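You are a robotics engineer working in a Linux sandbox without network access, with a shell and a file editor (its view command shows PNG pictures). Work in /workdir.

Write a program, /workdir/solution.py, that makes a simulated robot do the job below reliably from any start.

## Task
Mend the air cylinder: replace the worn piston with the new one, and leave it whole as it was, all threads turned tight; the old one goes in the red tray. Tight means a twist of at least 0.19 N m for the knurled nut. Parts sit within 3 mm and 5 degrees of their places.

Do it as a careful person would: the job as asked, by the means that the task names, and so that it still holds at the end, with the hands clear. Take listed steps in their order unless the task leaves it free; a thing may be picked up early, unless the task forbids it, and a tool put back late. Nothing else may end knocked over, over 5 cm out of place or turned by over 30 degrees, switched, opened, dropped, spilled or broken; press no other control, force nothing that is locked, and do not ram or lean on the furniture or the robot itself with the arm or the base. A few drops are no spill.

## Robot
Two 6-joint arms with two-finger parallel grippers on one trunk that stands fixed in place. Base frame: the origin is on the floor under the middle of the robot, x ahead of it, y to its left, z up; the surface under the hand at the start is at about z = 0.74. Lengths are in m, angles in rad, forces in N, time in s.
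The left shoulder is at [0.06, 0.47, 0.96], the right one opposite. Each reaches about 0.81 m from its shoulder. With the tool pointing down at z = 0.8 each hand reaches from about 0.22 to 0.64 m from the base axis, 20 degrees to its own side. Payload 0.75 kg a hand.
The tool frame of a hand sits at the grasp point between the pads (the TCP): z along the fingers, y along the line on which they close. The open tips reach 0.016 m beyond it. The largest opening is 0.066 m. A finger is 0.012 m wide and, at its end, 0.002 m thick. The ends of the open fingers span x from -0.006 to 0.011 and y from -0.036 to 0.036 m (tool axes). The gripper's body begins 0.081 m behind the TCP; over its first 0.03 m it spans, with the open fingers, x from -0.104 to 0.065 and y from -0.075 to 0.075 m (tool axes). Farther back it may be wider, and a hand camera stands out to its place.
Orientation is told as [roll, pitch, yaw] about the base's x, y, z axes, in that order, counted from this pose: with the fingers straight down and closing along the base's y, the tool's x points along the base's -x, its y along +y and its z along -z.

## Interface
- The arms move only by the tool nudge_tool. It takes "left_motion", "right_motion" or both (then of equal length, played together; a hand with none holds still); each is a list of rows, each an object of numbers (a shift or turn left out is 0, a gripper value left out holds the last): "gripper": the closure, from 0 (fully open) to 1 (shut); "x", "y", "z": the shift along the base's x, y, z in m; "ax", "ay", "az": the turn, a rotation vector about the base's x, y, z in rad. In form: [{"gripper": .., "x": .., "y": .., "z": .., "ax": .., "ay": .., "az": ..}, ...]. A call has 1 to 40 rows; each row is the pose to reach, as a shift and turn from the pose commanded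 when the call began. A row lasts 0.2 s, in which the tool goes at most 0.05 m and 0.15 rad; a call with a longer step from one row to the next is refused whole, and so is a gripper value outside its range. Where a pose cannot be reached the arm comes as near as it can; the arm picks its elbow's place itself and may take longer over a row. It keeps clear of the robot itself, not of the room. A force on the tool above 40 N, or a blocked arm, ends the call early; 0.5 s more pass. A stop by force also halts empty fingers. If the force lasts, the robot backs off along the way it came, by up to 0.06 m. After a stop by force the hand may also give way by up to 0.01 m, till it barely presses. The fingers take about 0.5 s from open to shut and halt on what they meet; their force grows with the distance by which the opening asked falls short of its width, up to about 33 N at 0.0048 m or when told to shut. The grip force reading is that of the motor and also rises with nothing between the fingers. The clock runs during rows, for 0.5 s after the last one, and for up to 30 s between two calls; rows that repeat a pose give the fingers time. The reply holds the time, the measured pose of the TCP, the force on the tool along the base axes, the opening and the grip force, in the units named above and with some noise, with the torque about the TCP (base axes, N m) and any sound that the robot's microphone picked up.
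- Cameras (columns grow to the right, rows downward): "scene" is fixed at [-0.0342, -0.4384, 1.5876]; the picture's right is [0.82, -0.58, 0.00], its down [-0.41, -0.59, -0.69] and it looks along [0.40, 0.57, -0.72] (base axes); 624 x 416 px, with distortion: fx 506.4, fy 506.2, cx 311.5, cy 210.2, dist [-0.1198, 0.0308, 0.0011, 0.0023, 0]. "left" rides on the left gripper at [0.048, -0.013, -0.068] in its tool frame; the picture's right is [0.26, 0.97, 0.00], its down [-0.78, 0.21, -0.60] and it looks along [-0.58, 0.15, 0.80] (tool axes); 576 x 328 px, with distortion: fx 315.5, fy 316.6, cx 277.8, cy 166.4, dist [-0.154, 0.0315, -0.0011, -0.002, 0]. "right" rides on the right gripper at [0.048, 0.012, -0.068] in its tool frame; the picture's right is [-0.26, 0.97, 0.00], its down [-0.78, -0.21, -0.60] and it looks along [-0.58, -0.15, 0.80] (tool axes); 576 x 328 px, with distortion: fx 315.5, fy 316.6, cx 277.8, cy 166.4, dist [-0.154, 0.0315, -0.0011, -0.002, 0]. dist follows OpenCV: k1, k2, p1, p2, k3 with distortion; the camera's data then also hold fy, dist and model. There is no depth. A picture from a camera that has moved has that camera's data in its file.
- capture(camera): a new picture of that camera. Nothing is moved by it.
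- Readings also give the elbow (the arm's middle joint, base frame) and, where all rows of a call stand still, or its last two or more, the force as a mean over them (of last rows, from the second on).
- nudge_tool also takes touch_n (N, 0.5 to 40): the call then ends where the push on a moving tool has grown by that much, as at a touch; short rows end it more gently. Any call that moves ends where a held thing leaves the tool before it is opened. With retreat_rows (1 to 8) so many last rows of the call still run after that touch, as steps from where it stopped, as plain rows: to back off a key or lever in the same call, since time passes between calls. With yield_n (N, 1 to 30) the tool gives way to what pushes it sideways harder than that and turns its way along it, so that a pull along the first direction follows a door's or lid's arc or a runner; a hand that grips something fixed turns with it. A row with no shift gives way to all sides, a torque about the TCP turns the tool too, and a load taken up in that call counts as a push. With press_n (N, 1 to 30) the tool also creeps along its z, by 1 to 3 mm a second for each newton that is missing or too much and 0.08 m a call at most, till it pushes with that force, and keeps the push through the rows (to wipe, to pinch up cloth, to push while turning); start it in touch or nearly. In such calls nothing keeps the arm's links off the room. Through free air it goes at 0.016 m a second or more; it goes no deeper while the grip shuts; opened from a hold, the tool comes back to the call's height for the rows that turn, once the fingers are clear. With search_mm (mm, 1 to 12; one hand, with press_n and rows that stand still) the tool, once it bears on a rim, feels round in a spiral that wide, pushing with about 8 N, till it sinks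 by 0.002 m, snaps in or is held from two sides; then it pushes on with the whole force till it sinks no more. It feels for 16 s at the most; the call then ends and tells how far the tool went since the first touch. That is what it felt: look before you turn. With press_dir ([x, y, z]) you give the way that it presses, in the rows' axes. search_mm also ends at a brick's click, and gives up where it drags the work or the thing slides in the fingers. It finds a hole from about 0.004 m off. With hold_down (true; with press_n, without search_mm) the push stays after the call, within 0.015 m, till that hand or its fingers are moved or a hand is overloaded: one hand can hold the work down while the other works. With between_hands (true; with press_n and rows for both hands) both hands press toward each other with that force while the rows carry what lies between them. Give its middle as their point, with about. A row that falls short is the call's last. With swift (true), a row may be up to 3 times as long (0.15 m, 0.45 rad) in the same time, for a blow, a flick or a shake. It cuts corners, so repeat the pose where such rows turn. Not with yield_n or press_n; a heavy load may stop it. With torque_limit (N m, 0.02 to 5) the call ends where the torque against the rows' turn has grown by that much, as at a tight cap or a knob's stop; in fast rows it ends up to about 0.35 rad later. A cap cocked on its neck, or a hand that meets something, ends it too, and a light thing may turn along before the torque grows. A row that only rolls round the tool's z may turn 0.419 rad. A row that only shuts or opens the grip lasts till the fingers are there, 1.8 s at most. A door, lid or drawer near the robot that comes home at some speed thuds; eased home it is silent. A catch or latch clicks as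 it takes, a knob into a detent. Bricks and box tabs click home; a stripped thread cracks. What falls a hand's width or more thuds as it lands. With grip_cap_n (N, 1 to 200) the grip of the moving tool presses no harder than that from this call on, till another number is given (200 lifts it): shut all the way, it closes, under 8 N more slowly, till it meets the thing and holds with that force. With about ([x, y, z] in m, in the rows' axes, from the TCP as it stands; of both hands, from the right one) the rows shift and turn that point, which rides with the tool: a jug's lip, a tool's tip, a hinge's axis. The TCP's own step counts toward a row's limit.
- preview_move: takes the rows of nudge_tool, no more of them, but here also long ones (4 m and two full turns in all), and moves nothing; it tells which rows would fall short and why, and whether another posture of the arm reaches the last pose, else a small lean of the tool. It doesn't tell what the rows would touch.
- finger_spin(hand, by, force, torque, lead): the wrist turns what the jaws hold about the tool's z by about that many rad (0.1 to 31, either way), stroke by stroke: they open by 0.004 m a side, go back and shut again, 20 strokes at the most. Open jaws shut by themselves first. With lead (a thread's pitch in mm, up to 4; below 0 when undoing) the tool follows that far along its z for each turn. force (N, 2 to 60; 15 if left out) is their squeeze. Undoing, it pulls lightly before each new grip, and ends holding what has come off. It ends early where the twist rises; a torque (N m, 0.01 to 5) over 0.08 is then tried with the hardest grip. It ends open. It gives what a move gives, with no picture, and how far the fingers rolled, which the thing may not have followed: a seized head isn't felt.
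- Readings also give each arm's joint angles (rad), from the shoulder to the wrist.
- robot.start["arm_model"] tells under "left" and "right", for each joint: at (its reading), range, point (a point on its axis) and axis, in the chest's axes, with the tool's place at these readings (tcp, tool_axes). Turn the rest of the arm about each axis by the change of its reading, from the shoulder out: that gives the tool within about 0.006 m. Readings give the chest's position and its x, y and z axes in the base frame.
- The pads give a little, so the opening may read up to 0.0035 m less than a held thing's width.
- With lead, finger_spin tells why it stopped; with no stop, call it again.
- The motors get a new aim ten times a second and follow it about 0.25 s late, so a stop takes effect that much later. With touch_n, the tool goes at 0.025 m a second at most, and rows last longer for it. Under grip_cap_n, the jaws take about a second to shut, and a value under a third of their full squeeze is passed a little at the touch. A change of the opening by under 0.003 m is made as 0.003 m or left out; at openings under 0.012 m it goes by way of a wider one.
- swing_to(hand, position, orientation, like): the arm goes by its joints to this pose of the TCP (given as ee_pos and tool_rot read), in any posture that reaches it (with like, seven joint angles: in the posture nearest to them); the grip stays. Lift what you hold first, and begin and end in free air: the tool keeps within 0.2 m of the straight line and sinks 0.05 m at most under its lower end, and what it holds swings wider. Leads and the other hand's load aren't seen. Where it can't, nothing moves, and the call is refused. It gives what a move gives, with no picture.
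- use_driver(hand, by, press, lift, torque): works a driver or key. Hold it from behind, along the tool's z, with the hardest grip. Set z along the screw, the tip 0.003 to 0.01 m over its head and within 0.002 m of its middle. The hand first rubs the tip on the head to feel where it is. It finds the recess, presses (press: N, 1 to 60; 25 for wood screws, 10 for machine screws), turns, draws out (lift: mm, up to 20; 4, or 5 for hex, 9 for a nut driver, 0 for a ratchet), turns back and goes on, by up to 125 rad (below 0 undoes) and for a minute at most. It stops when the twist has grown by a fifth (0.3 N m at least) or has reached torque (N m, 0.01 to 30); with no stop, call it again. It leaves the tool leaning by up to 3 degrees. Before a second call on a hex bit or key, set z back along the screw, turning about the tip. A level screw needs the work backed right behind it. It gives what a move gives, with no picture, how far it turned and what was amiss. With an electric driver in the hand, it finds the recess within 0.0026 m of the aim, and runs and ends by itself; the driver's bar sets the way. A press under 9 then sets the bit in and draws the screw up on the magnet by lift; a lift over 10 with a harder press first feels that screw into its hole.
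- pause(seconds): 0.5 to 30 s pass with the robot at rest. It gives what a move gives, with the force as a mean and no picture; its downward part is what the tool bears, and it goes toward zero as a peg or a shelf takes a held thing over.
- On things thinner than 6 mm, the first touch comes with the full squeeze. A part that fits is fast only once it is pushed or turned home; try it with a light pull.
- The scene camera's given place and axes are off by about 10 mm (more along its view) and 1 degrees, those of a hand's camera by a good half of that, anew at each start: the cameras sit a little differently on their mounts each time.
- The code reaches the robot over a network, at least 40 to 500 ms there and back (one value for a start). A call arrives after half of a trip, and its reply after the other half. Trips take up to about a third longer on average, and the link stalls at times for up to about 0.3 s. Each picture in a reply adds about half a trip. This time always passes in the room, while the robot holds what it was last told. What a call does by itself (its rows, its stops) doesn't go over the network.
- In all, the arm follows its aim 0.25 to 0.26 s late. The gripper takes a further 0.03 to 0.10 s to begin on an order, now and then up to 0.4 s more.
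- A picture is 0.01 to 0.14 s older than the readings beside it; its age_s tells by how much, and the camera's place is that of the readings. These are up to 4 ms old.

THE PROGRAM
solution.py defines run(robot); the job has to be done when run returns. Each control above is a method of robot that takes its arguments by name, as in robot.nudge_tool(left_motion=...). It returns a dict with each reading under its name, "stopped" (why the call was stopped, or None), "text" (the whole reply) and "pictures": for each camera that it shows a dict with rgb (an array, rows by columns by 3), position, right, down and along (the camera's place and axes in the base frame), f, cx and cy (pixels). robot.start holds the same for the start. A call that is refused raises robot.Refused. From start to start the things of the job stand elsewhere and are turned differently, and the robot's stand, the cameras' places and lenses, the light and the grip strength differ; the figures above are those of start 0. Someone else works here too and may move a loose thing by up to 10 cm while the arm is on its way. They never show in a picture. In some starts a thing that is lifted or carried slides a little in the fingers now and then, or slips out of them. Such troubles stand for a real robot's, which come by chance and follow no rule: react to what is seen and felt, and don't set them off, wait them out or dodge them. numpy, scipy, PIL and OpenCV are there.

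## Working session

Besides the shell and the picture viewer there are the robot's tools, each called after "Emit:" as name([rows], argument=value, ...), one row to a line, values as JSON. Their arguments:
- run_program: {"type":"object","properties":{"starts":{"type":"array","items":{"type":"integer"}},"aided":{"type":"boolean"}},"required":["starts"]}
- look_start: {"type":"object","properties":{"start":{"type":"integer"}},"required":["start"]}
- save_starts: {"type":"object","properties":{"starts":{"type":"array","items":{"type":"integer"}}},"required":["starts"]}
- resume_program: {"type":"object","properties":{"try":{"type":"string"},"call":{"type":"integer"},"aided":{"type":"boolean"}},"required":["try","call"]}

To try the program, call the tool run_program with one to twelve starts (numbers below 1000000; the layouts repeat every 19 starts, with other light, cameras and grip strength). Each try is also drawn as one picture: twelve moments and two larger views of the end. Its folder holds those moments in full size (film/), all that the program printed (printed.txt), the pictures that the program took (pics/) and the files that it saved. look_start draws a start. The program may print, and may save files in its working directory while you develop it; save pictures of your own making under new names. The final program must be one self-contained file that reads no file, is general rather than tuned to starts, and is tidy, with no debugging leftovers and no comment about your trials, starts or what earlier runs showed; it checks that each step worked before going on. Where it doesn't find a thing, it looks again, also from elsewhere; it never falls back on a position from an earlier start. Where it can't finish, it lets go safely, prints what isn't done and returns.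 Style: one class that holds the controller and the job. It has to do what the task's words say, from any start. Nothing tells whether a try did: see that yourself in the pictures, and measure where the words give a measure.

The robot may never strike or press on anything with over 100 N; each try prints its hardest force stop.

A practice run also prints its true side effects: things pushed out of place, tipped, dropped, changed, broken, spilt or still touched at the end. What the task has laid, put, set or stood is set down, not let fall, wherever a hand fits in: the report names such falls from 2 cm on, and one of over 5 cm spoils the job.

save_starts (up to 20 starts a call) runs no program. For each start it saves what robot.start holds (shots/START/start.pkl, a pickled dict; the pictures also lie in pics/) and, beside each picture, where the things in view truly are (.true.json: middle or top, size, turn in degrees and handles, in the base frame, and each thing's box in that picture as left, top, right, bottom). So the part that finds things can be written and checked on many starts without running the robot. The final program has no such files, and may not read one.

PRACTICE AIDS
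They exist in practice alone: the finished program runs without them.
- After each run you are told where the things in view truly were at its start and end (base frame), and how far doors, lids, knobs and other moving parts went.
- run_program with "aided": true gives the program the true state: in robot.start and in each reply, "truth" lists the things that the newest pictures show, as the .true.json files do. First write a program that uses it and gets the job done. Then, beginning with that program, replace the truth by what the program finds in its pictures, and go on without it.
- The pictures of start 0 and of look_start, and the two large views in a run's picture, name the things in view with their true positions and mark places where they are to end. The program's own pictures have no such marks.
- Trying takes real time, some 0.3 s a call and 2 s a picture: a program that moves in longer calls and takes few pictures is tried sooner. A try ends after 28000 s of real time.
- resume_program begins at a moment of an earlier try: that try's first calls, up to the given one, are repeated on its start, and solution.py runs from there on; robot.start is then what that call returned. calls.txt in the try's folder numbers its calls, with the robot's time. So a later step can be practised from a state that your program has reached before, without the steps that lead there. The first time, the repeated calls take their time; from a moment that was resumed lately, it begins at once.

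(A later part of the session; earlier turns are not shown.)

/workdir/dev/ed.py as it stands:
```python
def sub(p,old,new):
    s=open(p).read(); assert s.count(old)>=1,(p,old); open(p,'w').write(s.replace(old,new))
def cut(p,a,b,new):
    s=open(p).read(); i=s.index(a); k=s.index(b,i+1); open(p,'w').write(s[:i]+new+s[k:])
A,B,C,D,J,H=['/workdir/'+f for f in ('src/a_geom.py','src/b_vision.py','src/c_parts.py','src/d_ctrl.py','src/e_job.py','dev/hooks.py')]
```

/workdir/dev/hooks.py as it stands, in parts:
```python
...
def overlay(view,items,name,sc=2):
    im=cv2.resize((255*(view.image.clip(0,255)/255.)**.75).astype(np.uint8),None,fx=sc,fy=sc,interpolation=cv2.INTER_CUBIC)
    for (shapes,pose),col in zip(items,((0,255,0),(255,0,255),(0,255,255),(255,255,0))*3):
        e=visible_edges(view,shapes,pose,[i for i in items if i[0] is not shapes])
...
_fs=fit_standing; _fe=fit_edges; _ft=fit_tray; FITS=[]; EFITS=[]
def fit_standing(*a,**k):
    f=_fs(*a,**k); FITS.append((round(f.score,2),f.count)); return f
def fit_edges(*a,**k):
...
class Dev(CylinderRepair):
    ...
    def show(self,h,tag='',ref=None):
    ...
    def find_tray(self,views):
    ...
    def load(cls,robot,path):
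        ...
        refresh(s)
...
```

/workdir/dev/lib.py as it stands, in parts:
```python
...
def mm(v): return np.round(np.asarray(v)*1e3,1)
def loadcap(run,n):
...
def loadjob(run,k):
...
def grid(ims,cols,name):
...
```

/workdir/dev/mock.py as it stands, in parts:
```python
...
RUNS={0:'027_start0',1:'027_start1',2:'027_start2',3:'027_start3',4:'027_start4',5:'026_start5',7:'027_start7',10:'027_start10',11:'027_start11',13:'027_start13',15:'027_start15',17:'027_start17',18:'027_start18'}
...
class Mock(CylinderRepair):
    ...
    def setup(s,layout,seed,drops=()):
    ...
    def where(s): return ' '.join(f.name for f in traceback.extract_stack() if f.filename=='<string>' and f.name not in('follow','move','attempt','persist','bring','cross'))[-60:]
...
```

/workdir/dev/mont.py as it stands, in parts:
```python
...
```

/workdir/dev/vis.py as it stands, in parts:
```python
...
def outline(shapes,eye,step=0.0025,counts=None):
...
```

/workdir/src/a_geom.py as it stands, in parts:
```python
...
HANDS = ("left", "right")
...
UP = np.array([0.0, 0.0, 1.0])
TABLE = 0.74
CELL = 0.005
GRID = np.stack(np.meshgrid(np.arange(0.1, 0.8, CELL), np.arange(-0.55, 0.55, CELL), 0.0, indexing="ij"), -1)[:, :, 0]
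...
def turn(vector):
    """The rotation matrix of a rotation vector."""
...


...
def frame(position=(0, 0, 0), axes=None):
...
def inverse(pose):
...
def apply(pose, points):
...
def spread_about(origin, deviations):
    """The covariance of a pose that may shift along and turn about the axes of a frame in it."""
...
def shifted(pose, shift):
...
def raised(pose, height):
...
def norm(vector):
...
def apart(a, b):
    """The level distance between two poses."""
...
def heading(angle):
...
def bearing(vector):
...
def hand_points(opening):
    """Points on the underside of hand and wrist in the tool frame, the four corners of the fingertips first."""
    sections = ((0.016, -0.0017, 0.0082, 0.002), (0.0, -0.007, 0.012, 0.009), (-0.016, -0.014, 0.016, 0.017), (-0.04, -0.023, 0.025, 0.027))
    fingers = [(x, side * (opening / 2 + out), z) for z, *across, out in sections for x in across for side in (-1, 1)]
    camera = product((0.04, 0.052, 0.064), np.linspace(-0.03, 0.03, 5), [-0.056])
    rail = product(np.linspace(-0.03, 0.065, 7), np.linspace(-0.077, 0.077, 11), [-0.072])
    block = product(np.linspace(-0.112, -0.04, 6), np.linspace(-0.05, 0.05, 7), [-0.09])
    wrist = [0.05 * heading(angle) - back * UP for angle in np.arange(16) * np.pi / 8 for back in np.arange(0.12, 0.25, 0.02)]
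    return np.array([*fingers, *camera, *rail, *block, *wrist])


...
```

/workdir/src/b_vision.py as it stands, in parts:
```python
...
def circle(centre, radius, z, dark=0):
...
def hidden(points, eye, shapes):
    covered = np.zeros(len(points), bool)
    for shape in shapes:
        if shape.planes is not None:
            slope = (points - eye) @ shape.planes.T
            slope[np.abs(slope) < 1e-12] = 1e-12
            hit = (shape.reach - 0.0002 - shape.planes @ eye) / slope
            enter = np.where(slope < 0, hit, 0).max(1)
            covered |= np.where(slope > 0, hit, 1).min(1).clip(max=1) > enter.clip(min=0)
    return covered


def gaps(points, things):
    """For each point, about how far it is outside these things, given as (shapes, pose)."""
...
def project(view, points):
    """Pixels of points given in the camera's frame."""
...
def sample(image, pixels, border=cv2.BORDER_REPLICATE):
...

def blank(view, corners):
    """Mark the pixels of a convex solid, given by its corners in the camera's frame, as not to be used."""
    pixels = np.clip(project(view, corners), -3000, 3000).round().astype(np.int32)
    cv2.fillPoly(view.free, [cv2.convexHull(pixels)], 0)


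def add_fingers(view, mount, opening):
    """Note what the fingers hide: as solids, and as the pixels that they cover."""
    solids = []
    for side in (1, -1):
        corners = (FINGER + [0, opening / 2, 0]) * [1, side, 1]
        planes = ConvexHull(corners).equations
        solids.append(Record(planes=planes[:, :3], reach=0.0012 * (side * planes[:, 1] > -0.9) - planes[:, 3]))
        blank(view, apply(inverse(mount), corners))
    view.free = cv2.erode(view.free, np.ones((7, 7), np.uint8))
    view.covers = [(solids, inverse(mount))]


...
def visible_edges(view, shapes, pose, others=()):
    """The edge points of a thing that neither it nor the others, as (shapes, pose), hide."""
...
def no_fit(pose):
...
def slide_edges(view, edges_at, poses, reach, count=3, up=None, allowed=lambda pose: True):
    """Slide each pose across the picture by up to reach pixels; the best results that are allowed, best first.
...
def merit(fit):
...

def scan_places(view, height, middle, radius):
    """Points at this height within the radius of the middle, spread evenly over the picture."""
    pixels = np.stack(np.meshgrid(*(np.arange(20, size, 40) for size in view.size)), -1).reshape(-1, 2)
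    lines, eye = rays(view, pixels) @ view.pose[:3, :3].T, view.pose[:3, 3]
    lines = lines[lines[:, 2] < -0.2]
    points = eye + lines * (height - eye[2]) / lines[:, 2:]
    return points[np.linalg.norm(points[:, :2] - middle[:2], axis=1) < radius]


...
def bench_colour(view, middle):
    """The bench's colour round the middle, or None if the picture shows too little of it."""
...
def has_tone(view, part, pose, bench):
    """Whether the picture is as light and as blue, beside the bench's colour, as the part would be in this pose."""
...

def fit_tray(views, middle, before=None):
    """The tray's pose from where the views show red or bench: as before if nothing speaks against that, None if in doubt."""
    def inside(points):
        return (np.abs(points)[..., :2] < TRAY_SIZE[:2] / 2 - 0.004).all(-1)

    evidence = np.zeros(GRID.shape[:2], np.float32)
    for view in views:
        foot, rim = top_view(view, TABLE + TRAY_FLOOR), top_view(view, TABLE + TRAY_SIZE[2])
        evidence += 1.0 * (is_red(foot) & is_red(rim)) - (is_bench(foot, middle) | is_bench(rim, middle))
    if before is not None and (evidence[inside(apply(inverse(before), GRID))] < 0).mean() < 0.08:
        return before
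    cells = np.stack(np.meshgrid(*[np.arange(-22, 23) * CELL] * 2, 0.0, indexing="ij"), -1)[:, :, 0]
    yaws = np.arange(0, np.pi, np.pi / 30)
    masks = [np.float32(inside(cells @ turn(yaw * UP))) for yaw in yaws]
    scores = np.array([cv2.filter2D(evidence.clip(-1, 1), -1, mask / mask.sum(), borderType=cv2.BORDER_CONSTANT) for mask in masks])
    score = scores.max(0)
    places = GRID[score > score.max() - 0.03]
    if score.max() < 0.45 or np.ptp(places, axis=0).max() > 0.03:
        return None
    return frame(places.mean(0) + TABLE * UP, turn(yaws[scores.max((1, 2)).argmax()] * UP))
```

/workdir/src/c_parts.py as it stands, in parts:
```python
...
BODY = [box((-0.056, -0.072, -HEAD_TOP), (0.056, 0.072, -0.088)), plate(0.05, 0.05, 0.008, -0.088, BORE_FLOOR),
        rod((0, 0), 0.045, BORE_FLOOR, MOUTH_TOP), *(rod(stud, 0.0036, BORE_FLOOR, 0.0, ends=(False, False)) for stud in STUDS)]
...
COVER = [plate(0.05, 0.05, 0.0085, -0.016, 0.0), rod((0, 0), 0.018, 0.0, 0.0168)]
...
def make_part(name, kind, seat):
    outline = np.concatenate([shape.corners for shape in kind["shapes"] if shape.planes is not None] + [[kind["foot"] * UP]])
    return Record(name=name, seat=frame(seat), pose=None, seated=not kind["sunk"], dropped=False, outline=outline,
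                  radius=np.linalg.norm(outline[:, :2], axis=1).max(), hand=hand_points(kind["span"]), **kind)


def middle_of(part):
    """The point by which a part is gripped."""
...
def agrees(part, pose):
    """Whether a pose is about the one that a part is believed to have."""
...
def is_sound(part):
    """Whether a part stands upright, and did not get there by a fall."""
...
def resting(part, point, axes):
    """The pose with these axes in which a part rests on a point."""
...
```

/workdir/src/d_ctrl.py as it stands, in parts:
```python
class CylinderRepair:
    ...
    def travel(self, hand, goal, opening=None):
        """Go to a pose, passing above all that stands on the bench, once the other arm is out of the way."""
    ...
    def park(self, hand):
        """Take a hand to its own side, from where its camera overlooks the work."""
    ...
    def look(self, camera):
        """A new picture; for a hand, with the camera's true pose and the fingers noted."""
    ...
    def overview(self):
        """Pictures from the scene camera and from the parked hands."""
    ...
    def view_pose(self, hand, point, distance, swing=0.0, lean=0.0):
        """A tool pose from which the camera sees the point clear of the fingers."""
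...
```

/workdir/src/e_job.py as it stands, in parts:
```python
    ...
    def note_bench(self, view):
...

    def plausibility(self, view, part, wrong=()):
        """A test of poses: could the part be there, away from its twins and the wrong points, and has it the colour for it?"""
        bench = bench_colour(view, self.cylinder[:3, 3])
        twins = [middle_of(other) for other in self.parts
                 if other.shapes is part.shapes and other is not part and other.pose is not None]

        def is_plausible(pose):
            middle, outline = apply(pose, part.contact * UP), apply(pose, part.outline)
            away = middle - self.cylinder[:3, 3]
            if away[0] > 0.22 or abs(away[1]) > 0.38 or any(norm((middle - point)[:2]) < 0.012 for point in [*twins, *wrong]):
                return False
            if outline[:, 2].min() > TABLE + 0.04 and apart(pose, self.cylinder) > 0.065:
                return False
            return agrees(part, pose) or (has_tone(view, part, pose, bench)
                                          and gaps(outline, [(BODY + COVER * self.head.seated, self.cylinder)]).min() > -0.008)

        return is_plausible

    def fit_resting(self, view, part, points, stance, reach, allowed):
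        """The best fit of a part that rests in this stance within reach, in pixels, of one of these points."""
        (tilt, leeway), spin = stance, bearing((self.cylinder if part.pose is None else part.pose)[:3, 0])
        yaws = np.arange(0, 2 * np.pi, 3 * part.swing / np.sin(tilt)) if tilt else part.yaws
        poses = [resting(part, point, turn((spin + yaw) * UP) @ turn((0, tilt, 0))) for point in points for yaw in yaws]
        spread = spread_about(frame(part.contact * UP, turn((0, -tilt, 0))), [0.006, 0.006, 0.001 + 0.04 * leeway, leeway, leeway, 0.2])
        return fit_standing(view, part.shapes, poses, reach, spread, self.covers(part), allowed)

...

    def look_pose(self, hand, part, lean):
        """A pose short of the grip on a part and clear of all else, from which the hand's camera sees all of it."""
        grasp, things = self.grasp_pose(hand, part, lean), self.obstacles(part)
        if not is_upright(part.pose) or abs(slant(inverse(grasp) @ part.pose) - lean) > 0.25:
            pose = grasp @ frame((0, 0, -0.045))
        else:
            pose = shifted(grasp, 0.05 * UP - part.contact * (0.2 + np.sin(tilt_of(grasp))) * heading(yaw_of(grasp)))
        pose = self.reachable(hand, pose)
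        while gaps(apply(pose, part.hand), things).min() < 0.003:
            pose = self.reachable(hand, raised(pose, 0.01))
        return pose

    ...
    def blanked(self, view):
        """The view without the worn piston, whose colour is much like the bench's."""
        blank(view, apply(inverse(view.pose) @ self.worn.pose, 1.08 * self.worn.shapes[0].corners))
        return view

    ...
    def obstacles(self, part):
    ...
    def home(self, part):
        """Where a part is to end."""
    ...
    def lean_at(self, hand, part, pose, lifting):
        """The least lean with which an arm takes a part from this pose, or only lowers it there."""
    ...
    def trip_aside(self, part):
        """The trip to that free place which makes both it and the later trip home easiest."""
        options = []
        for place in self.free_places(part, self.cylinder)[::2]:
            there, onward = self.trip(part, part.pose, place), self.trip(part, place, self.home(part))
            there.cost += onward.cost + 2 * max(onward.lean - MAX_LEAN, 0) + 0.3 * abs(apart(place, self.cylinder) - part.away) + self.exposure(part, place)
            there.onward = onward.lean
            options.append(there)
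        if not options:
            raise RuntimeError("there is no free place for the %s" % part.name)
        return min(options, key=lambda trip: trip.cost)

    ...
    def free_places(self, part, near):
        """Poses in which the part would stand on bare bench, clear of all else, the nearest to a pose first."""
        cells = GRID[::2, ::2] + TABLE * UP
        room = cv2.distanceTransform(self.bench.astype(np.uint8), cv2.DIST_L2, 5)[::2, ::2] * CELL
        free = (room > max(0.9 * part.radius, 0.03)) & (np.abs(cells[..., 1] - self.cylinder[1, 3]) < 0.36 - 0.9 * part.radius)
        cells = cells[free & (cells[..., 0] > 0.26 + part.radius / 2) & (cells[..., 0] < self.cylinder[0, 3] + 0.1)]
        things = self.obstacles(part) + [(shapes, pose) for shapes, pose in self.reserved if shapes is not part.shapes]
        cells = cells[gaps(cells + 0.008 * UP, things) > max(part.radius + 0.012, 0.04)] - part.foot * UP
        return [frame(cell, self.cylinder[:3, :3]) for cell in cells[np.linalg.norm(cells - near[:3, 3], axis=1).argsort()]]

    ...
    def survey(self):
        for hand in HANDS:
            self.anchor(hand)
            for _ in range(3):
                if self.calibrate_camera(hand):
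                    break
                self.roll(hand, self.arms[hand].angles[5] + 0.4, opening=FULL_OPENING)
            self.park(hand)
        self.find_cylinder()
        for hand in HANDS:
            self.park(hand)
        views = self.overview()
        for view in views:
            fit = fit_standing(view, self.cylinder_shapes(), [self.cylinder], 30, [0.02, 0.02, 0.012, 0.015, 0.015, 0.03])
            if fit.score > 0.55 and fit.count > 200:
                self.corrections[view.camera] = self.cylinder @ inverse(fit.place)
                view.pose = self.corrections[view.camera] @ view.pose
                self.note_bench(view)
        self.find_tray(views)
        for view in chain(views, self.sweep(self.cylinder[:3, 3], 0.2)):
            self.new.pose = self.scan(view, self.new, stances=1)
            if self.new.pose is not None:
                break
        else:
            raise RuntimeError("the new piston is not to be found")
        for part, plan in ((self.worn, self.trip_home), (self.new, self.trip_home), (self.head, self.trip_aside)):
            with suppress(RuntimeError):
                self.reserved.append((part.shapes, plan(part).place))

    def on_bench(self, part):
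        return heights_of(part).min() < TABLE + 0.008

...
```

```bash
cd /workdir; cat > /tmp/d.py <<'EOF'
exec(open('/workdir/dev/mock.py').read())
s=Mock.__new__(Mock).setup(4,0)
p=s.head
for h in HANDS:
  for lifting in (True,False):
    print(h,'lift' if lifting else 'lower','y:',*['%4d'%y for y in range(330,-260,-45)])
    for x in (140,70,0,-60,-115):
        print('%16d'%x,*['%4.2f'%s.lean_at(h,p,shifted(s.cylinder,(x/1e3+.004,y/1e3,-.082)),lifting) for y in range(330,-260,-45)])
for l in sorted(RUNS):
    s=Mock.__new__(Mock).setup(l,0); print(l,s.cylinder[:2,3],[round(s.lean_at(h,p,s.cylinder@p.seat,True),2) for p in (s.head,s.worn) for h in HANDS])
EOF
python3 /tmp/d.py | cut -c1-330
```

```text
left lift y:  330  285  240  195  150  105   60   15  -30  -75 -120 -165 -210 -255
             140 0.01 0.10 0.23 0.39 0.62 1.00 1.06 1.12 1.18 1.24 1.31 1.37 1.44 1.50
              70 0.00 0.00 0.00 0.00 0.05 0.27 0.56 1.01 1.07 1.14 1.22 1.29 1.36 1.43
               0 0.00 0.00 0.00 0.00 0.00 0.00 0.08 0.37 0.79 1.05 1.13 1.21 1.29 1.36
             -60 0.00 0.00 0.00 0.00 0.00 0.00 0.00 0.04 0.37 0.84 1.07 1.15 1.24 1.32
            -115 0.00 0.00 0.00 0.00 0.00 0.00 0.00 0.00 0.12 0.49 1.02 1.10 1.19 1.28
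left lower y:  330  285  240  195  150  105   60   15  -30  -75 -120 -165 -210 -255
             140 0.00 0.00 0.00 0.00 0.00 0.04 0.17 0.31 0.47 0.66 0.90 1.02 1.06 1.09
              70 0.00 0.00 0.00 0.00 0.00 0.00 0.00 0.05 0.21 0.38 0.58 0.82 1.02 1.06
               0 0.00 0.00 0.00 0.00 0.00 0.00 0.00 0.00 0.00 0.16 0.35 0.56 0.82 1.02
             -60 0.00 0.00 0.00 0.00 0.00 0.00 0.00 0.00 0.00 0.00 0.19 0.40 0.63 0.94
            -115 0.00 0.00 0.00 0.00 0.00 0.00 0.00 0.00 0.00 0.00 0.07 0.28 0.50 0.77
right lift y:  330  285  240  195  150  105   60   15  -30  -75 -120 -165 -210 -255
             140 1.74 1.67 1.60 1.53 1.47 1.40 1.34 1.28 1.22 1.15 1.10 1.04 0.92 0.60
              70 1.67 1.60 1.53 1.46 1.39 1.33 1.25 1.18 1.11 1.04 0.81 0.45 0.21 0.01
               0 1.61 1.54 1.47 1.39 1.32 1.25 1.17 1.09 1.01 0.55 0.23 0.00 0.00 0.00
             -60 1.57 1.50 1.42 1.34 1.27 1.18 1.10 1.02 0.54 0.19 0.00 0.00 0.00 0.00
            -115 1.54 1.46 1.38 1.31 1.22 1.13 1.05 0.67 0.25 0.00 0.00 0.00 0.00 0.00
right lower y:  330  285  240  195  150  105   60   15  -30  -75 -120 -165 -210 -255
             140 1.23 1.18 1.15 1.11 1.08 1.04 1.01 0.78 0.57 0.41 0.27 0.14 0.02 0.00
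              70 1.19 1.15 1.11 1.07 1.03 0.98 0.69 0.48 0.30 0.14 0.00 0.00 0.00 0.00
               0 1.16 1.12 1.08 1.04 0.97 0.66 0.44 0.25 0.07 0.00 0.00 0.00 0.00 0.00
             -60 1.13 1.09 1.05 1.01 0.73 0.48 0.27 0.08 0.00 0.00 0.00 0.00 0.00 0.00
            -115 1.11 1.07 1.03 0.88 0.58 0.35 0.15 0.00 0.00 0.00 0.00 0.00 0.00 0.00
0 [ 0.3161 -0.0231] [0.16, 0.05, 0.06, 0.0]
1 [ 0.4651 -0.0897] [1.21, 0.25, 1.17, 0.14]
2 [ 0.3799 -0.1721] [1.19, 0.0, 1.15, 0.0]
3 [ 0.4182 -0.0208] [0.75, 0.54, 0.57, 0.4]
4 [0.4227 0.0271] [0.36, 1.03, 0.24, 0.94]
5 [ 0.3856 -0.15  ] [1.22, 0.0, 1.18, 0.0]
7 [0.4235 0.0525] [0.36, 1.03, 0.24, 0.89]
10 [ 0.4089 -0.1098] [1.16, 0.0, 1.13, 0.0]
11 [ 0.4765 -0.1577] [1.3, 0.0, 1.26, 0.0]
13 [ 0.4103 -0.1114] [1.16, 0.0, 1.12, 0.0]
15 [ 0.4115 -0.1127] [1.17, 0.0, 1.13, 0.0]
17 [ 0.3828 -0.0481] [1.01, 0.0, 0.8, 0.0]
18 [ 0.4412 -0.0689] [1.06, 0.21, 1.02, 0.1]
```

```bash
cd /workdir; python3 dev/mont.py /tmp/m.png 2 1.3 shots/{4,7,3,6}/pics/000_scene.png
```

```text
(no output)
```

View /tmp/m.png

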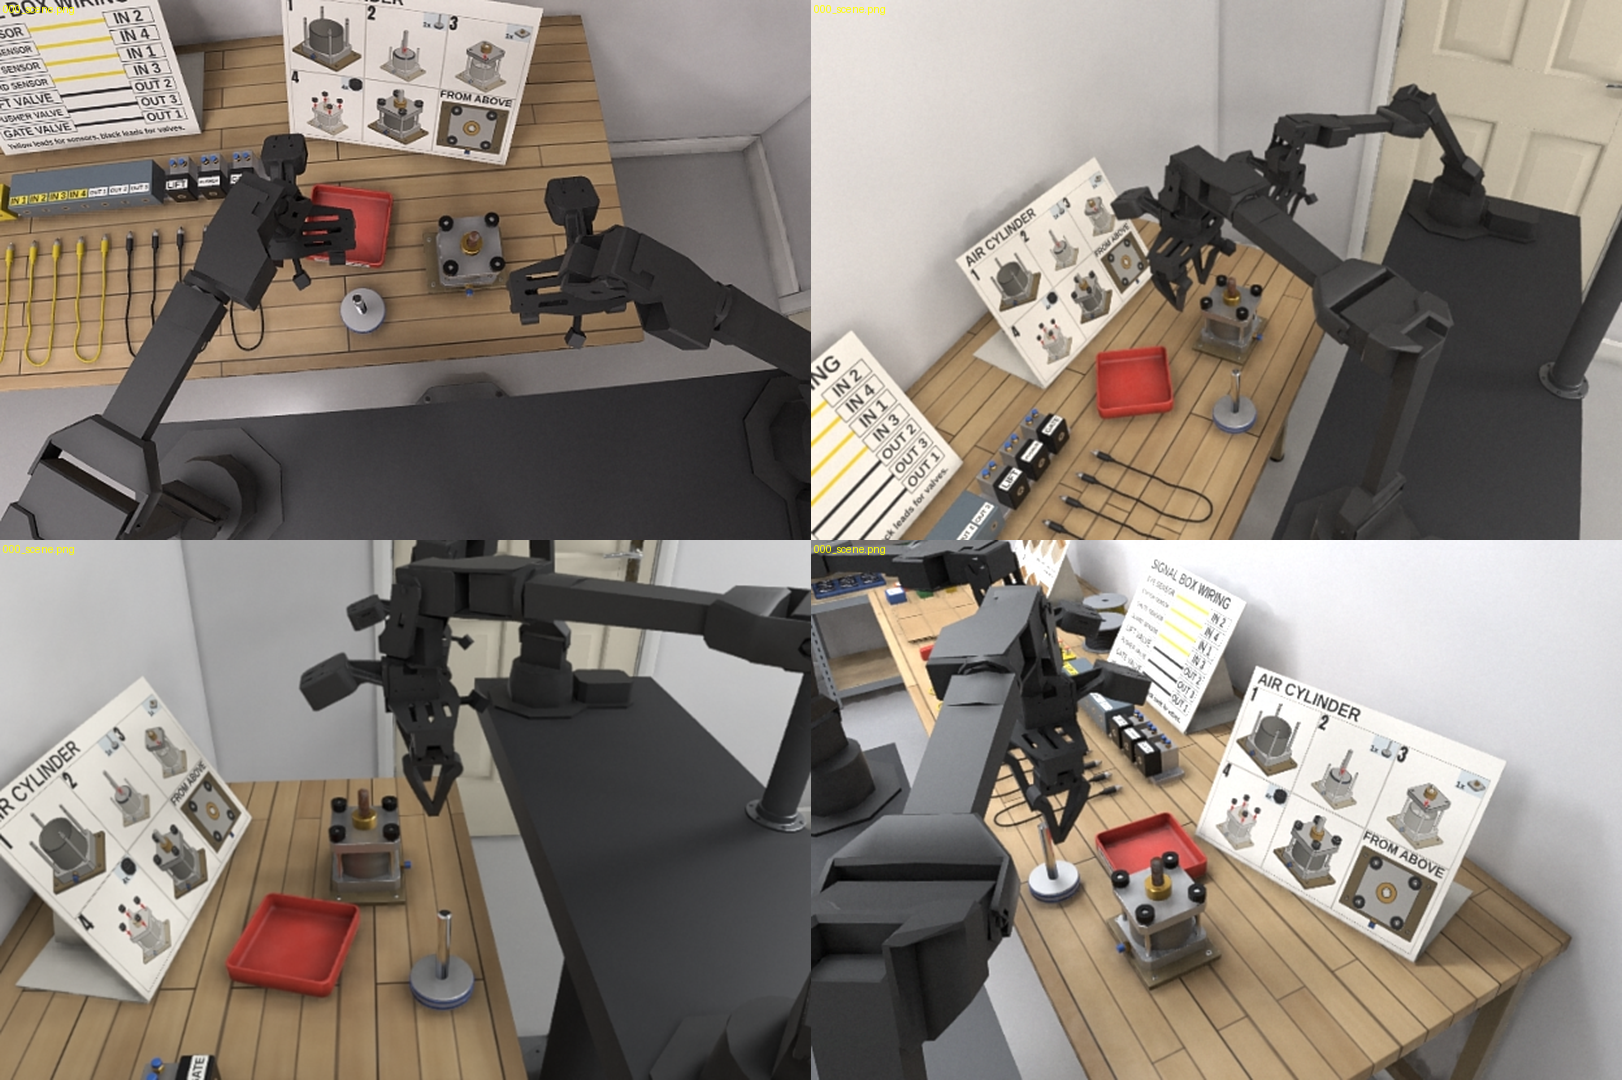

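```bash
cd /workdir; cp -r src dev/src_v4; python3 - <<'EOF'
exec(open('dev/ed.py').read())
# ---- places
cut(J,"        free = (room > max(0.9 * part.radius","        return [frame(cell, self.cylinder",'''        free = (room > max(part.half, 0.03)) & (np.abs(cells[..., 1] - self.cylinder[1, 3]) < 0.365 - part.half)
        cells = cells[free & (cells[..., 0] > 0.26 + part.half / 2) & (cells[..., 0] < self.cylinder[0, 3] + 0.1)]
        things = self.obstacles(part) + [(shapes, pose) for shapes, pose in self.reserved if shapes is not part.shapes]
        cells = cells[gaps(cells + 0.008 * UP, things) > max(part.half + 0.012, 0.04)]
        corners = (part.shapes[0].corners[::2] * (1, 1, 0) + 0.008 * UP) @ self.cylinder[:3, :3].T
        cells = cells[gaps(cells[:, None] + corners, things).min(1) > 0.01] - part.foot * UP
''')
sub(C,"radius=np.linalg.norm(outline[:, :2], axis=1).max()","half=outline[:, 0].max()")
sub(J,"self.free_places(part, self.cylinder)[::2]:","self.free_places(part, self.cylinder):")
cut(J,"        for part, plan in ((self.worn, self.trip_home)","\n    def on_bench",'''        self.reserve_places()

    def reserve_places(self):
        """Think through the ways of head and pistons, so that no nut is put where one of them has to stand."""
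        poses = [part.pose for part in self.parts]
        for part, plan in ((self.head, self.trip_aside), (self.worn, self.trip_home), (self.new, self.trip_home), (self.head, self.trip_home)):
            with suppress(RuntimeError):
                trip = plan(part)
                self.reserved.append((part.shapes, trip.place))
                part.pose = trip.place if plan == self.trip_aside else self.home(part)
        for part, pose in zip(self.parts, poses):
            part.pose = pose
''')
sub(J,'''        for hand in HANDS:
            self.park(hand)
        views = self.overview()
        for view in views:''','''        sides = []
        for hand, side in zip(HANDS, (0.22, -0.2)):
            self.travel(hand, self.view_pose(hand, np.r_[self.cylinder[:2, 3] + (-0.02, side), TABLE], 0.28))
            sides.append(self.look(hand))
            self.note_bench(sides[-1])
            self.park(hand)
        views = self.overview()
        for view in views:''')
sub(J,"        self.find_tray(views)\n        for view in chain(views,","        self.find_tray(views + sides)\n        for view in chain(sides, views,")
# ---- dark regions
cut(B,"def blank(view, corners):","def add_fingers",'''def silhouette(view, solids):
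    """Which pixels are covered by these convex solids, each given by its corners in the camera's frame."""
    mask = np.zeros(view.free.shape, np.uint8)
    for corners in solids:
        if corners[:, 2].max() > 0.02:
            pixels = np.clip(project(view, corners), -3000, 3000).round().astype(np.int32)
            cv2.fillPoly(mask, [cv2.convexHull(pixels)], 1)
    return mask > 0


def covered(view, things):
    """Which pixels are covered by these things, given as (shapes, world pose)."""
    back = inverse(view.pose)
    return silhouette(view, [apply(back @ pose, shape.corners) for shapes, pose in things for shape in shapes if shape.planes is not None])


''')
sub(B,"        blank(view, apply(inverse(mount), corners))\n","        view.free[silhouette(view, [apply(inverse(mount), corners)])] = 0\n")
sub(J,"        blank(view, apply(inverse(view.pose) @ self.worn.pose, 1.08 * self.worn.shapes[0].corners))\n","        view.free[silhouette(view, [apply(inverse(view.pose) @ self.worn.pose, 1.08 * self.worn.shapes[0].corners)])] = 0\n")
sub(B,"    covered = np.zeros(len(points), bool)","    behind = np.zeros(len(points), bool)")
sub(B,"            covered |= np.where","            behind |= np.where")
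sub(B,"    return covered\n","    return behind\n") if "    return covered\n" in open(B).read() else None
EOF
grep -n "covered" src/*.py
```

```text
src/b_vision.py:146:    """Which pixels are covered by these convex solids, each given by its corners in the camera's frame."""
src/b_vision.py:155:def covered(view, things):
src/b_vision.py:156:    """Which pixels are covered by these things, given as (shapes, world pose)."""
```

```bash
cd /workdir; python3 - <<'EOF'
exec(open('dev/ed.py').read())
sub(B,"def fit_tray(",'''def darkness(view, part, pose, usable):
    """How cleanly the outline of a black part in this pose divides dark pixels from light ones; 1 at best."""
    body, red = covered(view, [(part.shapes, pose)]), view.image[..., 0]
    size = 2 * int(0.08 * np.sqrt(body.sum())) + 5
    rim = (cv2.dilate(body.astype(np.uint8), np.ones((size, size))) > 0) & ~body
    inside, outside = red[body & usable], red[rim & usable]
    if len(inside) <= 0.3 * body.sum() or len(outside) <= 0.2 * rim.sum() or np.median(inside) > 0.75 * np.median(outside):
        return 0.0
    level = (np.median(inside) + np.median(outside)) / 2
    return float((inside < level).mean() - (outside < level).mean())


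def spottiness(view, points, usable):
    """For each point, how much it looks as if something black, of a nut's size, lay there; 1 at best."""
    def reds(radius):
        local = apply(inverse(view.pose), points[:, None] + circle((0, 0), 1.0, 0.0)[::145, :3] * radius + 0.011 * UP)
        pixels = project(view, local)
        seen = (sample(np.float32(usable), pixels, cv2.BORDER_CONSTANT) > 0.9) & (local[..., 2] > 0.6 * np.linalg.norm(local, axis=-1))
        return sample(view.image, pixels)[..., 0], seen

    (inner, inner_seen), (outer, outer_seen) = reds(0.006), reds(0.024)
    level = np.percentile(np.where(inner_seen, inner, 255), 70, axis=1) + 5
    return ((1 - level[:, None] / (outer + 5)).clip(0, 0.6) / 0.6 * outer_seen).sum(1) / outer_seen.sum(1).clip(min=9)


def fit_tray(''')
sub(B,"circle((0, 0), 1.0, 0.0)[::145, :3] * radius","radius * COMPASS")
sub(A,"TABLE = 0.74\n","COMPASS = np.array([(np.cos(angle), np.sin(angle), 0.0) for angle in np.arange(16) * np.pi / 8])\nTABLE = 0.74\n")
sub(A,"wrist = [0.05 * heading(angle) - back * UP for angle in np.arange(16) * np.pi / 8 for back in np.arange(0.12, 0.25, 0.02)]","wrist = [0.05 * way - back * UP for way in COMPASS for back in np.arange(0.12, 0.25, 0.02)]")
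cut(J,"    def plausibility(","    def fit_resting",'''    def unhidden(self, view, nut, height):
        """The pixels in which a nut at this height could show."""
        things = self.covers(nut) if height < TABLE + 0.04 else [(other.shapes, other.pose) for other in self.nuts if other is not nut]
        return (view.free > 0) & ~covered(view, things)

    def plausibility(self, view, part, height, wrong=()):
        """A measure, 0 to 1, for poses at this height: could the part be there, away from the wrong points, and does it look so?"""
        bench = bench_colour(view, self.cylinder[:3, 3])
        usable = self.unhidden(view, part, height) if part.name == "nut" else None

        def measure(pose):
            middle, outline = apply(pose, part.contact * UP), apply(pose, part.outline)
            away = middle - self.cylinder[:3, 3]
            if away[0] > 0.22 or abs(away[1]) > 0.38 or any(norm((middle - point)[:2]) < 0.012 for point in wrong):
                return 0.0
            if height > TABLE + 0.04 and apart(pose, self.cylinder) > 0.065:
                return 0.0
            if agrees(part, pose) and is_sound(part):
                return 1.0
            if gaps(outline, [(BODY + COVER * self.head.seated, self.cylinder)]).min() < -0.008:
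                return 0.0
            return float(has_tone(view, part, pose, bench)) if usable is None else darkness(view, part, pose, usable)

        return measure

''')
cut(J,"    def fit_resting(","    def look_pose",'''    def fit_resting(self, view, part, points, stance, reach, wrong=()):
        """The best fit of a part that rests in this stance within reach, in pixels, of one of these level points."""
        (tilt, leeway), spin = stance, bearing((self.cylinder if part.pose is None else part.pose)[:3, 0])
        yaws = np.arange(0, 2 * np.pi, 3 * part.swing / np.sin(tilt)) if tilt else part.yaws
        poses = [resting(part, point, turn((spin + yaw) * UP) @ turn((0, tilt, 0))) for point in points for yaw in yaws]
        spread = spread_about(frame(part.contact * UP, turn((0, -tilt, 0))), [0.006, 0.006, 0.001 + 0.04 * leeway, leeway, leeway, 0.2])
        return fit_standing(view, part.shapes, poses, reach, spread, self.covers(part), self.plausibility(view, part, points[0][2], wrong))

    def spot_nut(self, view, nut, wrong):
        """About where a view shows a nut that has strayed, on the bench or on the head, or None."""
        on_head = GRID[np.abs(GRID - self.cylinder[:3, 3])[..., :2].max(-1) < 0.05] + self.cylinder[2, 3] * UP
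        near = (self.inland > 0) & (np.abs(GRID - self.cylinder[:3, 3])[..., :2] < (0.2, 0.36)).all(-1)
        best = (0.55, None)
        for points in (GRID[near] + TABLE * UP, on_head):
            score = spottiness(view, points, self.unhidden(view, nut, points[0, 2])) - 0.5 * np.linalg.norm(points - middle_of(nut), axis=1)
            for point in wrong:
                score[np.linalg.norm((points - point)[:, :2], axis=1) < 0.015] = 0
            if score.max() > best[0]:
                peak = (score > score.max() - 0.1) & (np.linalg.norm(points - points[score.argmax()], axis=1) < 0.015)
                best = (score.max(), frame(points[peak].mean(0)))
        return best[1]

    def scan(self, view, part, wrong=(), stances=3):
        """The pose of a part that is somewhere in a view, on the bench or on the cylinder, or None."""
        if part.name == "nut":
            return self.spot_nut(view, part, wrong)
        middle, radius = (self.cylinder, 0.45) if part.pose is None else (part.pose, 0.3)
        levels = [scan_places(view, TABLE, middle[:3, 3], radius)]
        if part.dropped:
            levels.append(apply(self.cylinder, list(product((-0.033, 0, 0.033), (-0.033, 0, 0.033), [part.ledge + part.foot]))))
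        for stance, points in product(part.stances[:stances], filter(len, levels)):
            fit = self.fit_resting(view, part, points, stance, 22, wrong)
            if fit.score > 0.62 and merit(fit) > 6:
                return fit.place
        return None

    def fit_near(self, view, part):
        """The pose of a part near its last known place, on the cylinder or on the bench, or None."""
        heights, fits = [TABLE], []
        if apart(part.pose, self.cylinder) < 0.09:
            for height in part.stops:
                fits.append(fit_standing(view, part.shapes[part.sunk:], [raised(self.cylinder @ part.seat, height)], 0,
                                         [0.0007, 0.0007, 0.003, 0.015, 0.015, 0.02], self.covers(part)))
                fits[-1].score += 0.08
            heights.append(self.cylinder[2, 3] + part.ledge + part.foot)
        if max([fit.score for fit in fits], default=0) < 0.8:
            fits.append(max((self.fit_resting(view, part, [np.r_[middle_of(part)[:2], height]], stance, 50)
                             for height, stance in product(heights, part.stances)), key=merit))
        fit = max(fits, key=lambda fit: fit.score * (fit.count > 25))
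        return fit.place if fit.score > 0.6 and fit.count > 25 else None

''')
cut(B,"def fit_standing(","def scan_places",'''def fit_standing(view, shapes, poses, reach, spread, others=(), plausibility=lambda place: 1.0):
    """The best fit of a thing near these world poses that is plausible; place is its world pose."""
    back = inverse(view.pose)
    covers = [(other, back @ pose) for other, pose in others]

    def edges_at(pose):
        return visible_edges(view, shapes, pose, covers)

    guesses, fits = [back @ pose for pose in poses], [no_fit(back)]
    if reach:
        guesses = slide_edges(view, edges_at, guesses, reach, 4, back[:3, 2], lambda pose: plausibility(view.pose @ pose) > 0.6)
    for guess in guesses:
        fits.append(fit_edges(view, edges_at, guess, spread))
        fits[-1].score *= min(plausibility(view.pose @ fits[-1].pose) / 0.9, 1) ** 2
    fit = max(fits, key=merit)
    fit.place = view.pose @ fit.pose
    return fit


''')
EOF
cat > dev/t5.py <<'EOF'
exec(open('/workdir/dev/lib.py').read())
_fs=fit_standing; FITS=[]
def fit_standing(view,shapes,poses,reach,spread,others=(),pl=lambda p:1.):
    f=_fs(view,shapes,poses,reach,spread,others,pl); FITS.append((round(f.score,2),f.count,round(pl(f.place),2))); return f
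def setup(run,n,k):
    s=loadjob(run,k); v=loadcap(run,n)
    for p,(pose,seated) in zip(s.parts,v.parts): p.pose,p.seated=pose,seated
    if v.camera=='scene': v.pose=s.corrections['scene']@v.pose
    return s,v
def truthof(s,v,name):
    return [(mm(np.array(t['centre'])-s.shift-s.cylinder[:3,3]).round().astype(int).tolist(),t['tilt']) for t in (v.truth or []) if t['name']==name and 'centre' in t]
def test(run,ns,idx,name='nut',k=1):
    for n in ns:
        s,v=setup(run,n,k)
        s.shift=pickle.load(open(sorted(glob.glob('/workdir/runs/%s/l*.pkl'%run))[0],'rb'))['shift']
        p=s.parts[idx]; p.dropped=True
        t=time.time(); FITS.clear(); r=s.scan(v,p); t1=time.time()-t
        d=lambda r:None if r is None else (mm(apply(r,(0,0,.0085 if name=='nut' else .0625))-s.cylinder[:3,3]).round().astype(int).tolist(),round(np.degrees(np.arccos(r[2,2]))))
        print(run,n,v.camera,'belief',d(p.pose),'truth',[t for t in truthof(s,v,{'nut':'knurled nut'}.get(name,name)) if t[1]],'scan %.1fs'%t1,FITS,d(r))
        if v.camera!='scene' and r is not None:
            p.pose=r; t=time.time(); FITS.clear(); r=s.fit_near(v,p); print('    near %.1fs'%(time.time()-t),FITS,d(r))
if sys.argv[0].endswith('t5.py'):
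    test('027_start10',[207,211,212,213,217,222,227,234,238,243,250,253,256,260,279,286,307,311,315],2)
    test('027_start15',[148,165,168,169,170,173,187],1)
EOF
python3 dev/t5.py
```

```text
027_start10 207 right belief ([-129, 61, -74], 0) truth [([-129, 25, -86], 90)] scan 0.1s [] ([-126, 24, -90], 0)
    near 1.1s [(0.19, 20, 0.67), (0.55, 52, 0.81), (0.31, 27, 0.74), (0.11, 16, 0.68)] None
027_start10 211 right belief ([-129, 61, -74], 0) truth [([-129, 25, -86], 90)] scan 0.1s [] ([-126, 25, -90], 0)
    near 0.6s [(0.32, 27, 0.75), (0.28, 33, 0.71), (0.37, 41, 0.69), (0.37, 43, 0.75)] None
027_start10 212 scene belief ([-129, 61, -74], 0) truth [([-129, 25, -86], 90)] scan 0.1s [] None
027_start10 213 left belief ([-129, 61, -74], 0) truth [([-129, 25, -86], 90)] scan 0.1s [] ([-134, 43, -90], 0)
    near 0.5s [(0.28, 35, 0.69), (0.3, 37, 0.68), (0.28, 36, 0.7), (0.24, 30, 0.63)] None
027_start10 217 right belief ([-122, 94, -86], 90) truth [([-129, 25, -86], 90)] scan 0.1s [] ([-179, 80, -90], 0)
    near 0.4s [(0.0, 0, 0.0), (0.0, 0, 0.0), (0.0, 0, 0.0), (0.0, 0, 0.0)] None
027_start10 222 right belief ([-181, 78, -86], 90) truth [([-129, 25, -86], 90)] scan 0.1s [] None
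027_start10 227 right belief ([-181, 78, -86], 90) truth [([-129, 25, -86], 90)] scan 0.1s [] ([5, 243, -90], 0)
    near 0.6s [(0.0, 0, 0.0), (0.21, 31, 0.64), (0.26, 36, 0.61), (0.0, 0, 0.0)] None
027_start10 234 left belief ([-181, 78, -86], 90) truth [([-129, 25, -86], 90)] scan 0.1s [] None
027_start10 238 left belief ([-140, 169, -86], 90) truth [([-129, 25, -86], 90)] scan 0.1s [] ([-32, 201, -90], 0)
    near 0.4s [(0.0, 0, 0.0), (0.0, 0, 0.0), (0.0, 0, 0.0), (0.0, 0, 0.0)] None
027_start10 243 left belief ([-140, 169, -86], 90) truth [([-129, 25, -86], 90)] scan 0.1s [] ([-128, 25, -90], 0)
    near 0.5s [(0.0, 0, 0.0), (0.49, 46, 0.8), (0.52, 37, 0.84), (0.13, 32, 0.52)] None
027_start10 250 right belief ([-140, 169, -86], 90) truth [([-129, 25, -86], 90)] scan 0.1s [] ([-128, 26, -90], 0)
    near 0.6s [(0.31, 29, 0.72), (0.27, 30, 0.71), (0.39, 38, 0.71), (0.36, 33, 0.7)] None
027_start10 253 right belief ([-140, 169, -86], 90) truth [([-129, 25, -86], 90)] scan 0.1s [] ([-127, 26, -90], 0)
    near 0.6s [(0.37, 33, 0.73), (0.32, 36, 0.71), (0.37, 37, 0.69), (0.42, 48, 0.75)] None
027_start10 256 right belief ([-140, 169, -86], 90) truth [([-129, 25, -86], 90)] scan 0.1s [] ([-129, 26, -90], 0)
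    near 0.5s [(0.38, 28, 0.7), (0.61, 64, 0.75), (0.39, 39, 0.73), (0.0, 0, 0.0)] ([-130, 26, -86], 90)
027_start10 260 right belief ([-130, 26, -86], 90) truth [([-129, 25, -86], 90)] scan 0.1s [] ([-127, 21, -90], 0)
    near 0.6s [(0.22, 25, 0.65), (0.35, 55, 0.62), (0.26, 30, 0.67), (0.0, 0, 0.0)] None
027_start10 279 right belief ([-126, 62, -85], 90) truth [([-127, 63, -86], 90), ([-137, 1, -86], 90)] scan 0.1s [] ([-124, 64, -90], 0)
    near 0.5s [(0.37, 11, 0.86), (0.88, 35, 0.94), (0.6, 21, 0.89), (0.25, 22, 0.75)] ([-128, 62, -86], 90)
027_start10 286 right belief ([-128, 62, -86], 90) truth [([-126, 62, -86], 90), ([-137, 1, -86], 90)] scan 0.1s [] ([-129, 60, -90], 0)
    near 0.5s [(0.18, 20, 0.66), (0.71, 48, 0.82), (0.45, 30, 0.78), (0.0, 0, 0.0)] ([-125, 62, -85], 90)
027_start10 307 right belief ([-131, 56, -23], 12) truth [([-167, 94, -90], 180), ([-137, 1, -86], 90)] scan 0.1s [] ([-166, 86, -90], 0)
    near 0.6s [(0.29, 32, 0.67), (0.28, 40, 0.67), (0.31, 36, 0.72), (0.23, 35, 0.66)] None
027_start10 311 right belief ([-167, 93, -90], 0) truth [([-167, 94, -90], 180), ([-137, 1, -86], 90)] scan 0.1s [] ([-165, 91, -90], 0)
    near 0.6s [(0.38, 38, 0.71), (0.25, 31, 0.7), (0.46, 37, 0.79), (0.39, 54, 0.7)] None
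027_start10 315 right belief ([-167, 94, -89], 180) truth [([-167, 94, -90], 180), ([-137, 1, -86], 90)] scan 0.1s [] ([-168, 94, -90], 0)
    near 0.6s [(0.44, 35, 0.79), (0.24, 33, 0.67), (0.55, 41, 0.82), (0.63, 62, 0.82)] ([-166, 94, -90], 180)
027_start15 148 right belief ([-139, 22, 82], 0) truth [([-106, 18, -87], 45)] scan 0.1s [] ([-106, 17, -90], 0)
    near 0.6s [(0.52, 36, 0.85), (0.3, 47, 0.63), (0.8, 60, 0.85), (0.44, 40, 0.86)] ([-106, 19, -88], 49)
027_start15 165 right belief ([-107, 19, 83], 45) truth [([-94, 104, -86], 90)] scan 0.1s [] ([20, 102, -90], 0)
    near 0.4s [(0.0, 0, 0.0), (0.0, 0, 0.0), (0.0, 0, 0.0), (0.0, 0, 0.0)] None
027_start15 168 right belief ([-107, 19, 83], 45) truth [([-94, 104, -86], 90)] scan 0.1s [] ([-94, 102, -90], 0)
    near 0.5s [(0.3, 31, 0.7), (0.46, 58, 0.7), (0.3, 37, 0.67), (0.0, 0, 0.0)] None
027_start15 169 scene belief ([-107, 19, 83], 45) truth [([-94, 104, -86], 90)] scan 0.1s [] ([180, 356, -90], 0)
027_start15 170 left belief ([-107, 19, 83], 45) truth [([-94, 104, -86], 90)] scan 0.1s [] ([-94, 99, -90], 0)
    near 0.5s [(0.48, 29, 0.84), (0.7, 43, 0.85), (0.7, 37, 0.82), (0.0, 0, 0.0)] ([-92, 107, -86], 90)
027_start15 173 right belief ([-91, 106, -86], 90) truth [([-94, 104, -86], 90)] scan 0.1s [] ([-92, 103, -90], 0)
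    near 0.6s [(0.21, 22, 0.66), (0.44, 48, 0.71), (0.26, 34, 0.67), (0.0, 0, 0.0)] None
027_start15 187 left belief ([36, 232, -86], 90) truth [([-94, 104, -86], 90)] scan 0.1s [] ([-92, 102, -90], 0)
    near 0.5s [(0.38, 30, 0.7), (0.72, 49, 0.87), (0.39, 36, 0.7), (0.3, 31, 0.75)] ([-92, 106, -86], 90)
```

```bash
cd /workdir; cat > /tmp/d.py <<'EOF'
exec(open('/workdir/dev/t5.py').read())
ims=[]
for run,idx,ns in (('027_start10',2,[207,211,243,256,260,279,286,307,311,315]),('027_start15',1,[148,168,173,187,165])):
  for n in ns:
    s,v=setup(run,n,1); p=s.parts[idx]; p.dropped=True; p.pose=s.scan(v,p)
    fits=[fit_standing(v,p.shapes,[resting(p,np.r_[middle_of(p)[:2],TABLE],turn(y*UP)@turn((0,t,0))) for y in (np.arange(0,6.28,.3) if 0<t<3 else [0])],30,spread_about(frame(p.contact*UP,turn((0,-t,0))),[.006,.006,.0015,l,l,.2]),s.covers(p)) for t,l in p.stances]
    f=max(fits,key=merit); im=overlay(v,[(p.shapes,f.place)],sc=3)
    u=s.unhidden(v,p,TABLE); im[~np.repeat(np.repeat(u,3,0),3,1),2]=200
    c=(project(v,apply(inverse(v.pose),middle_of(p)))*3).astype(int); im=np.pad(im,((160,160),(160,160),(0,0)))[c[1]:c[1]+320,c[0]:c[0]+320].copy()
    cv2.putText(im,'%d %.2f %d d%.2f'%(n,f.score,f.count,darkness(v,p,f.place,u)),(5,310),0,.6,(255,255,255),2); ims.append(im)
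grid(ims,5,'/tmp/m.png')
EOF
python3 /tmp/d.py
```

```text
(no output)
```

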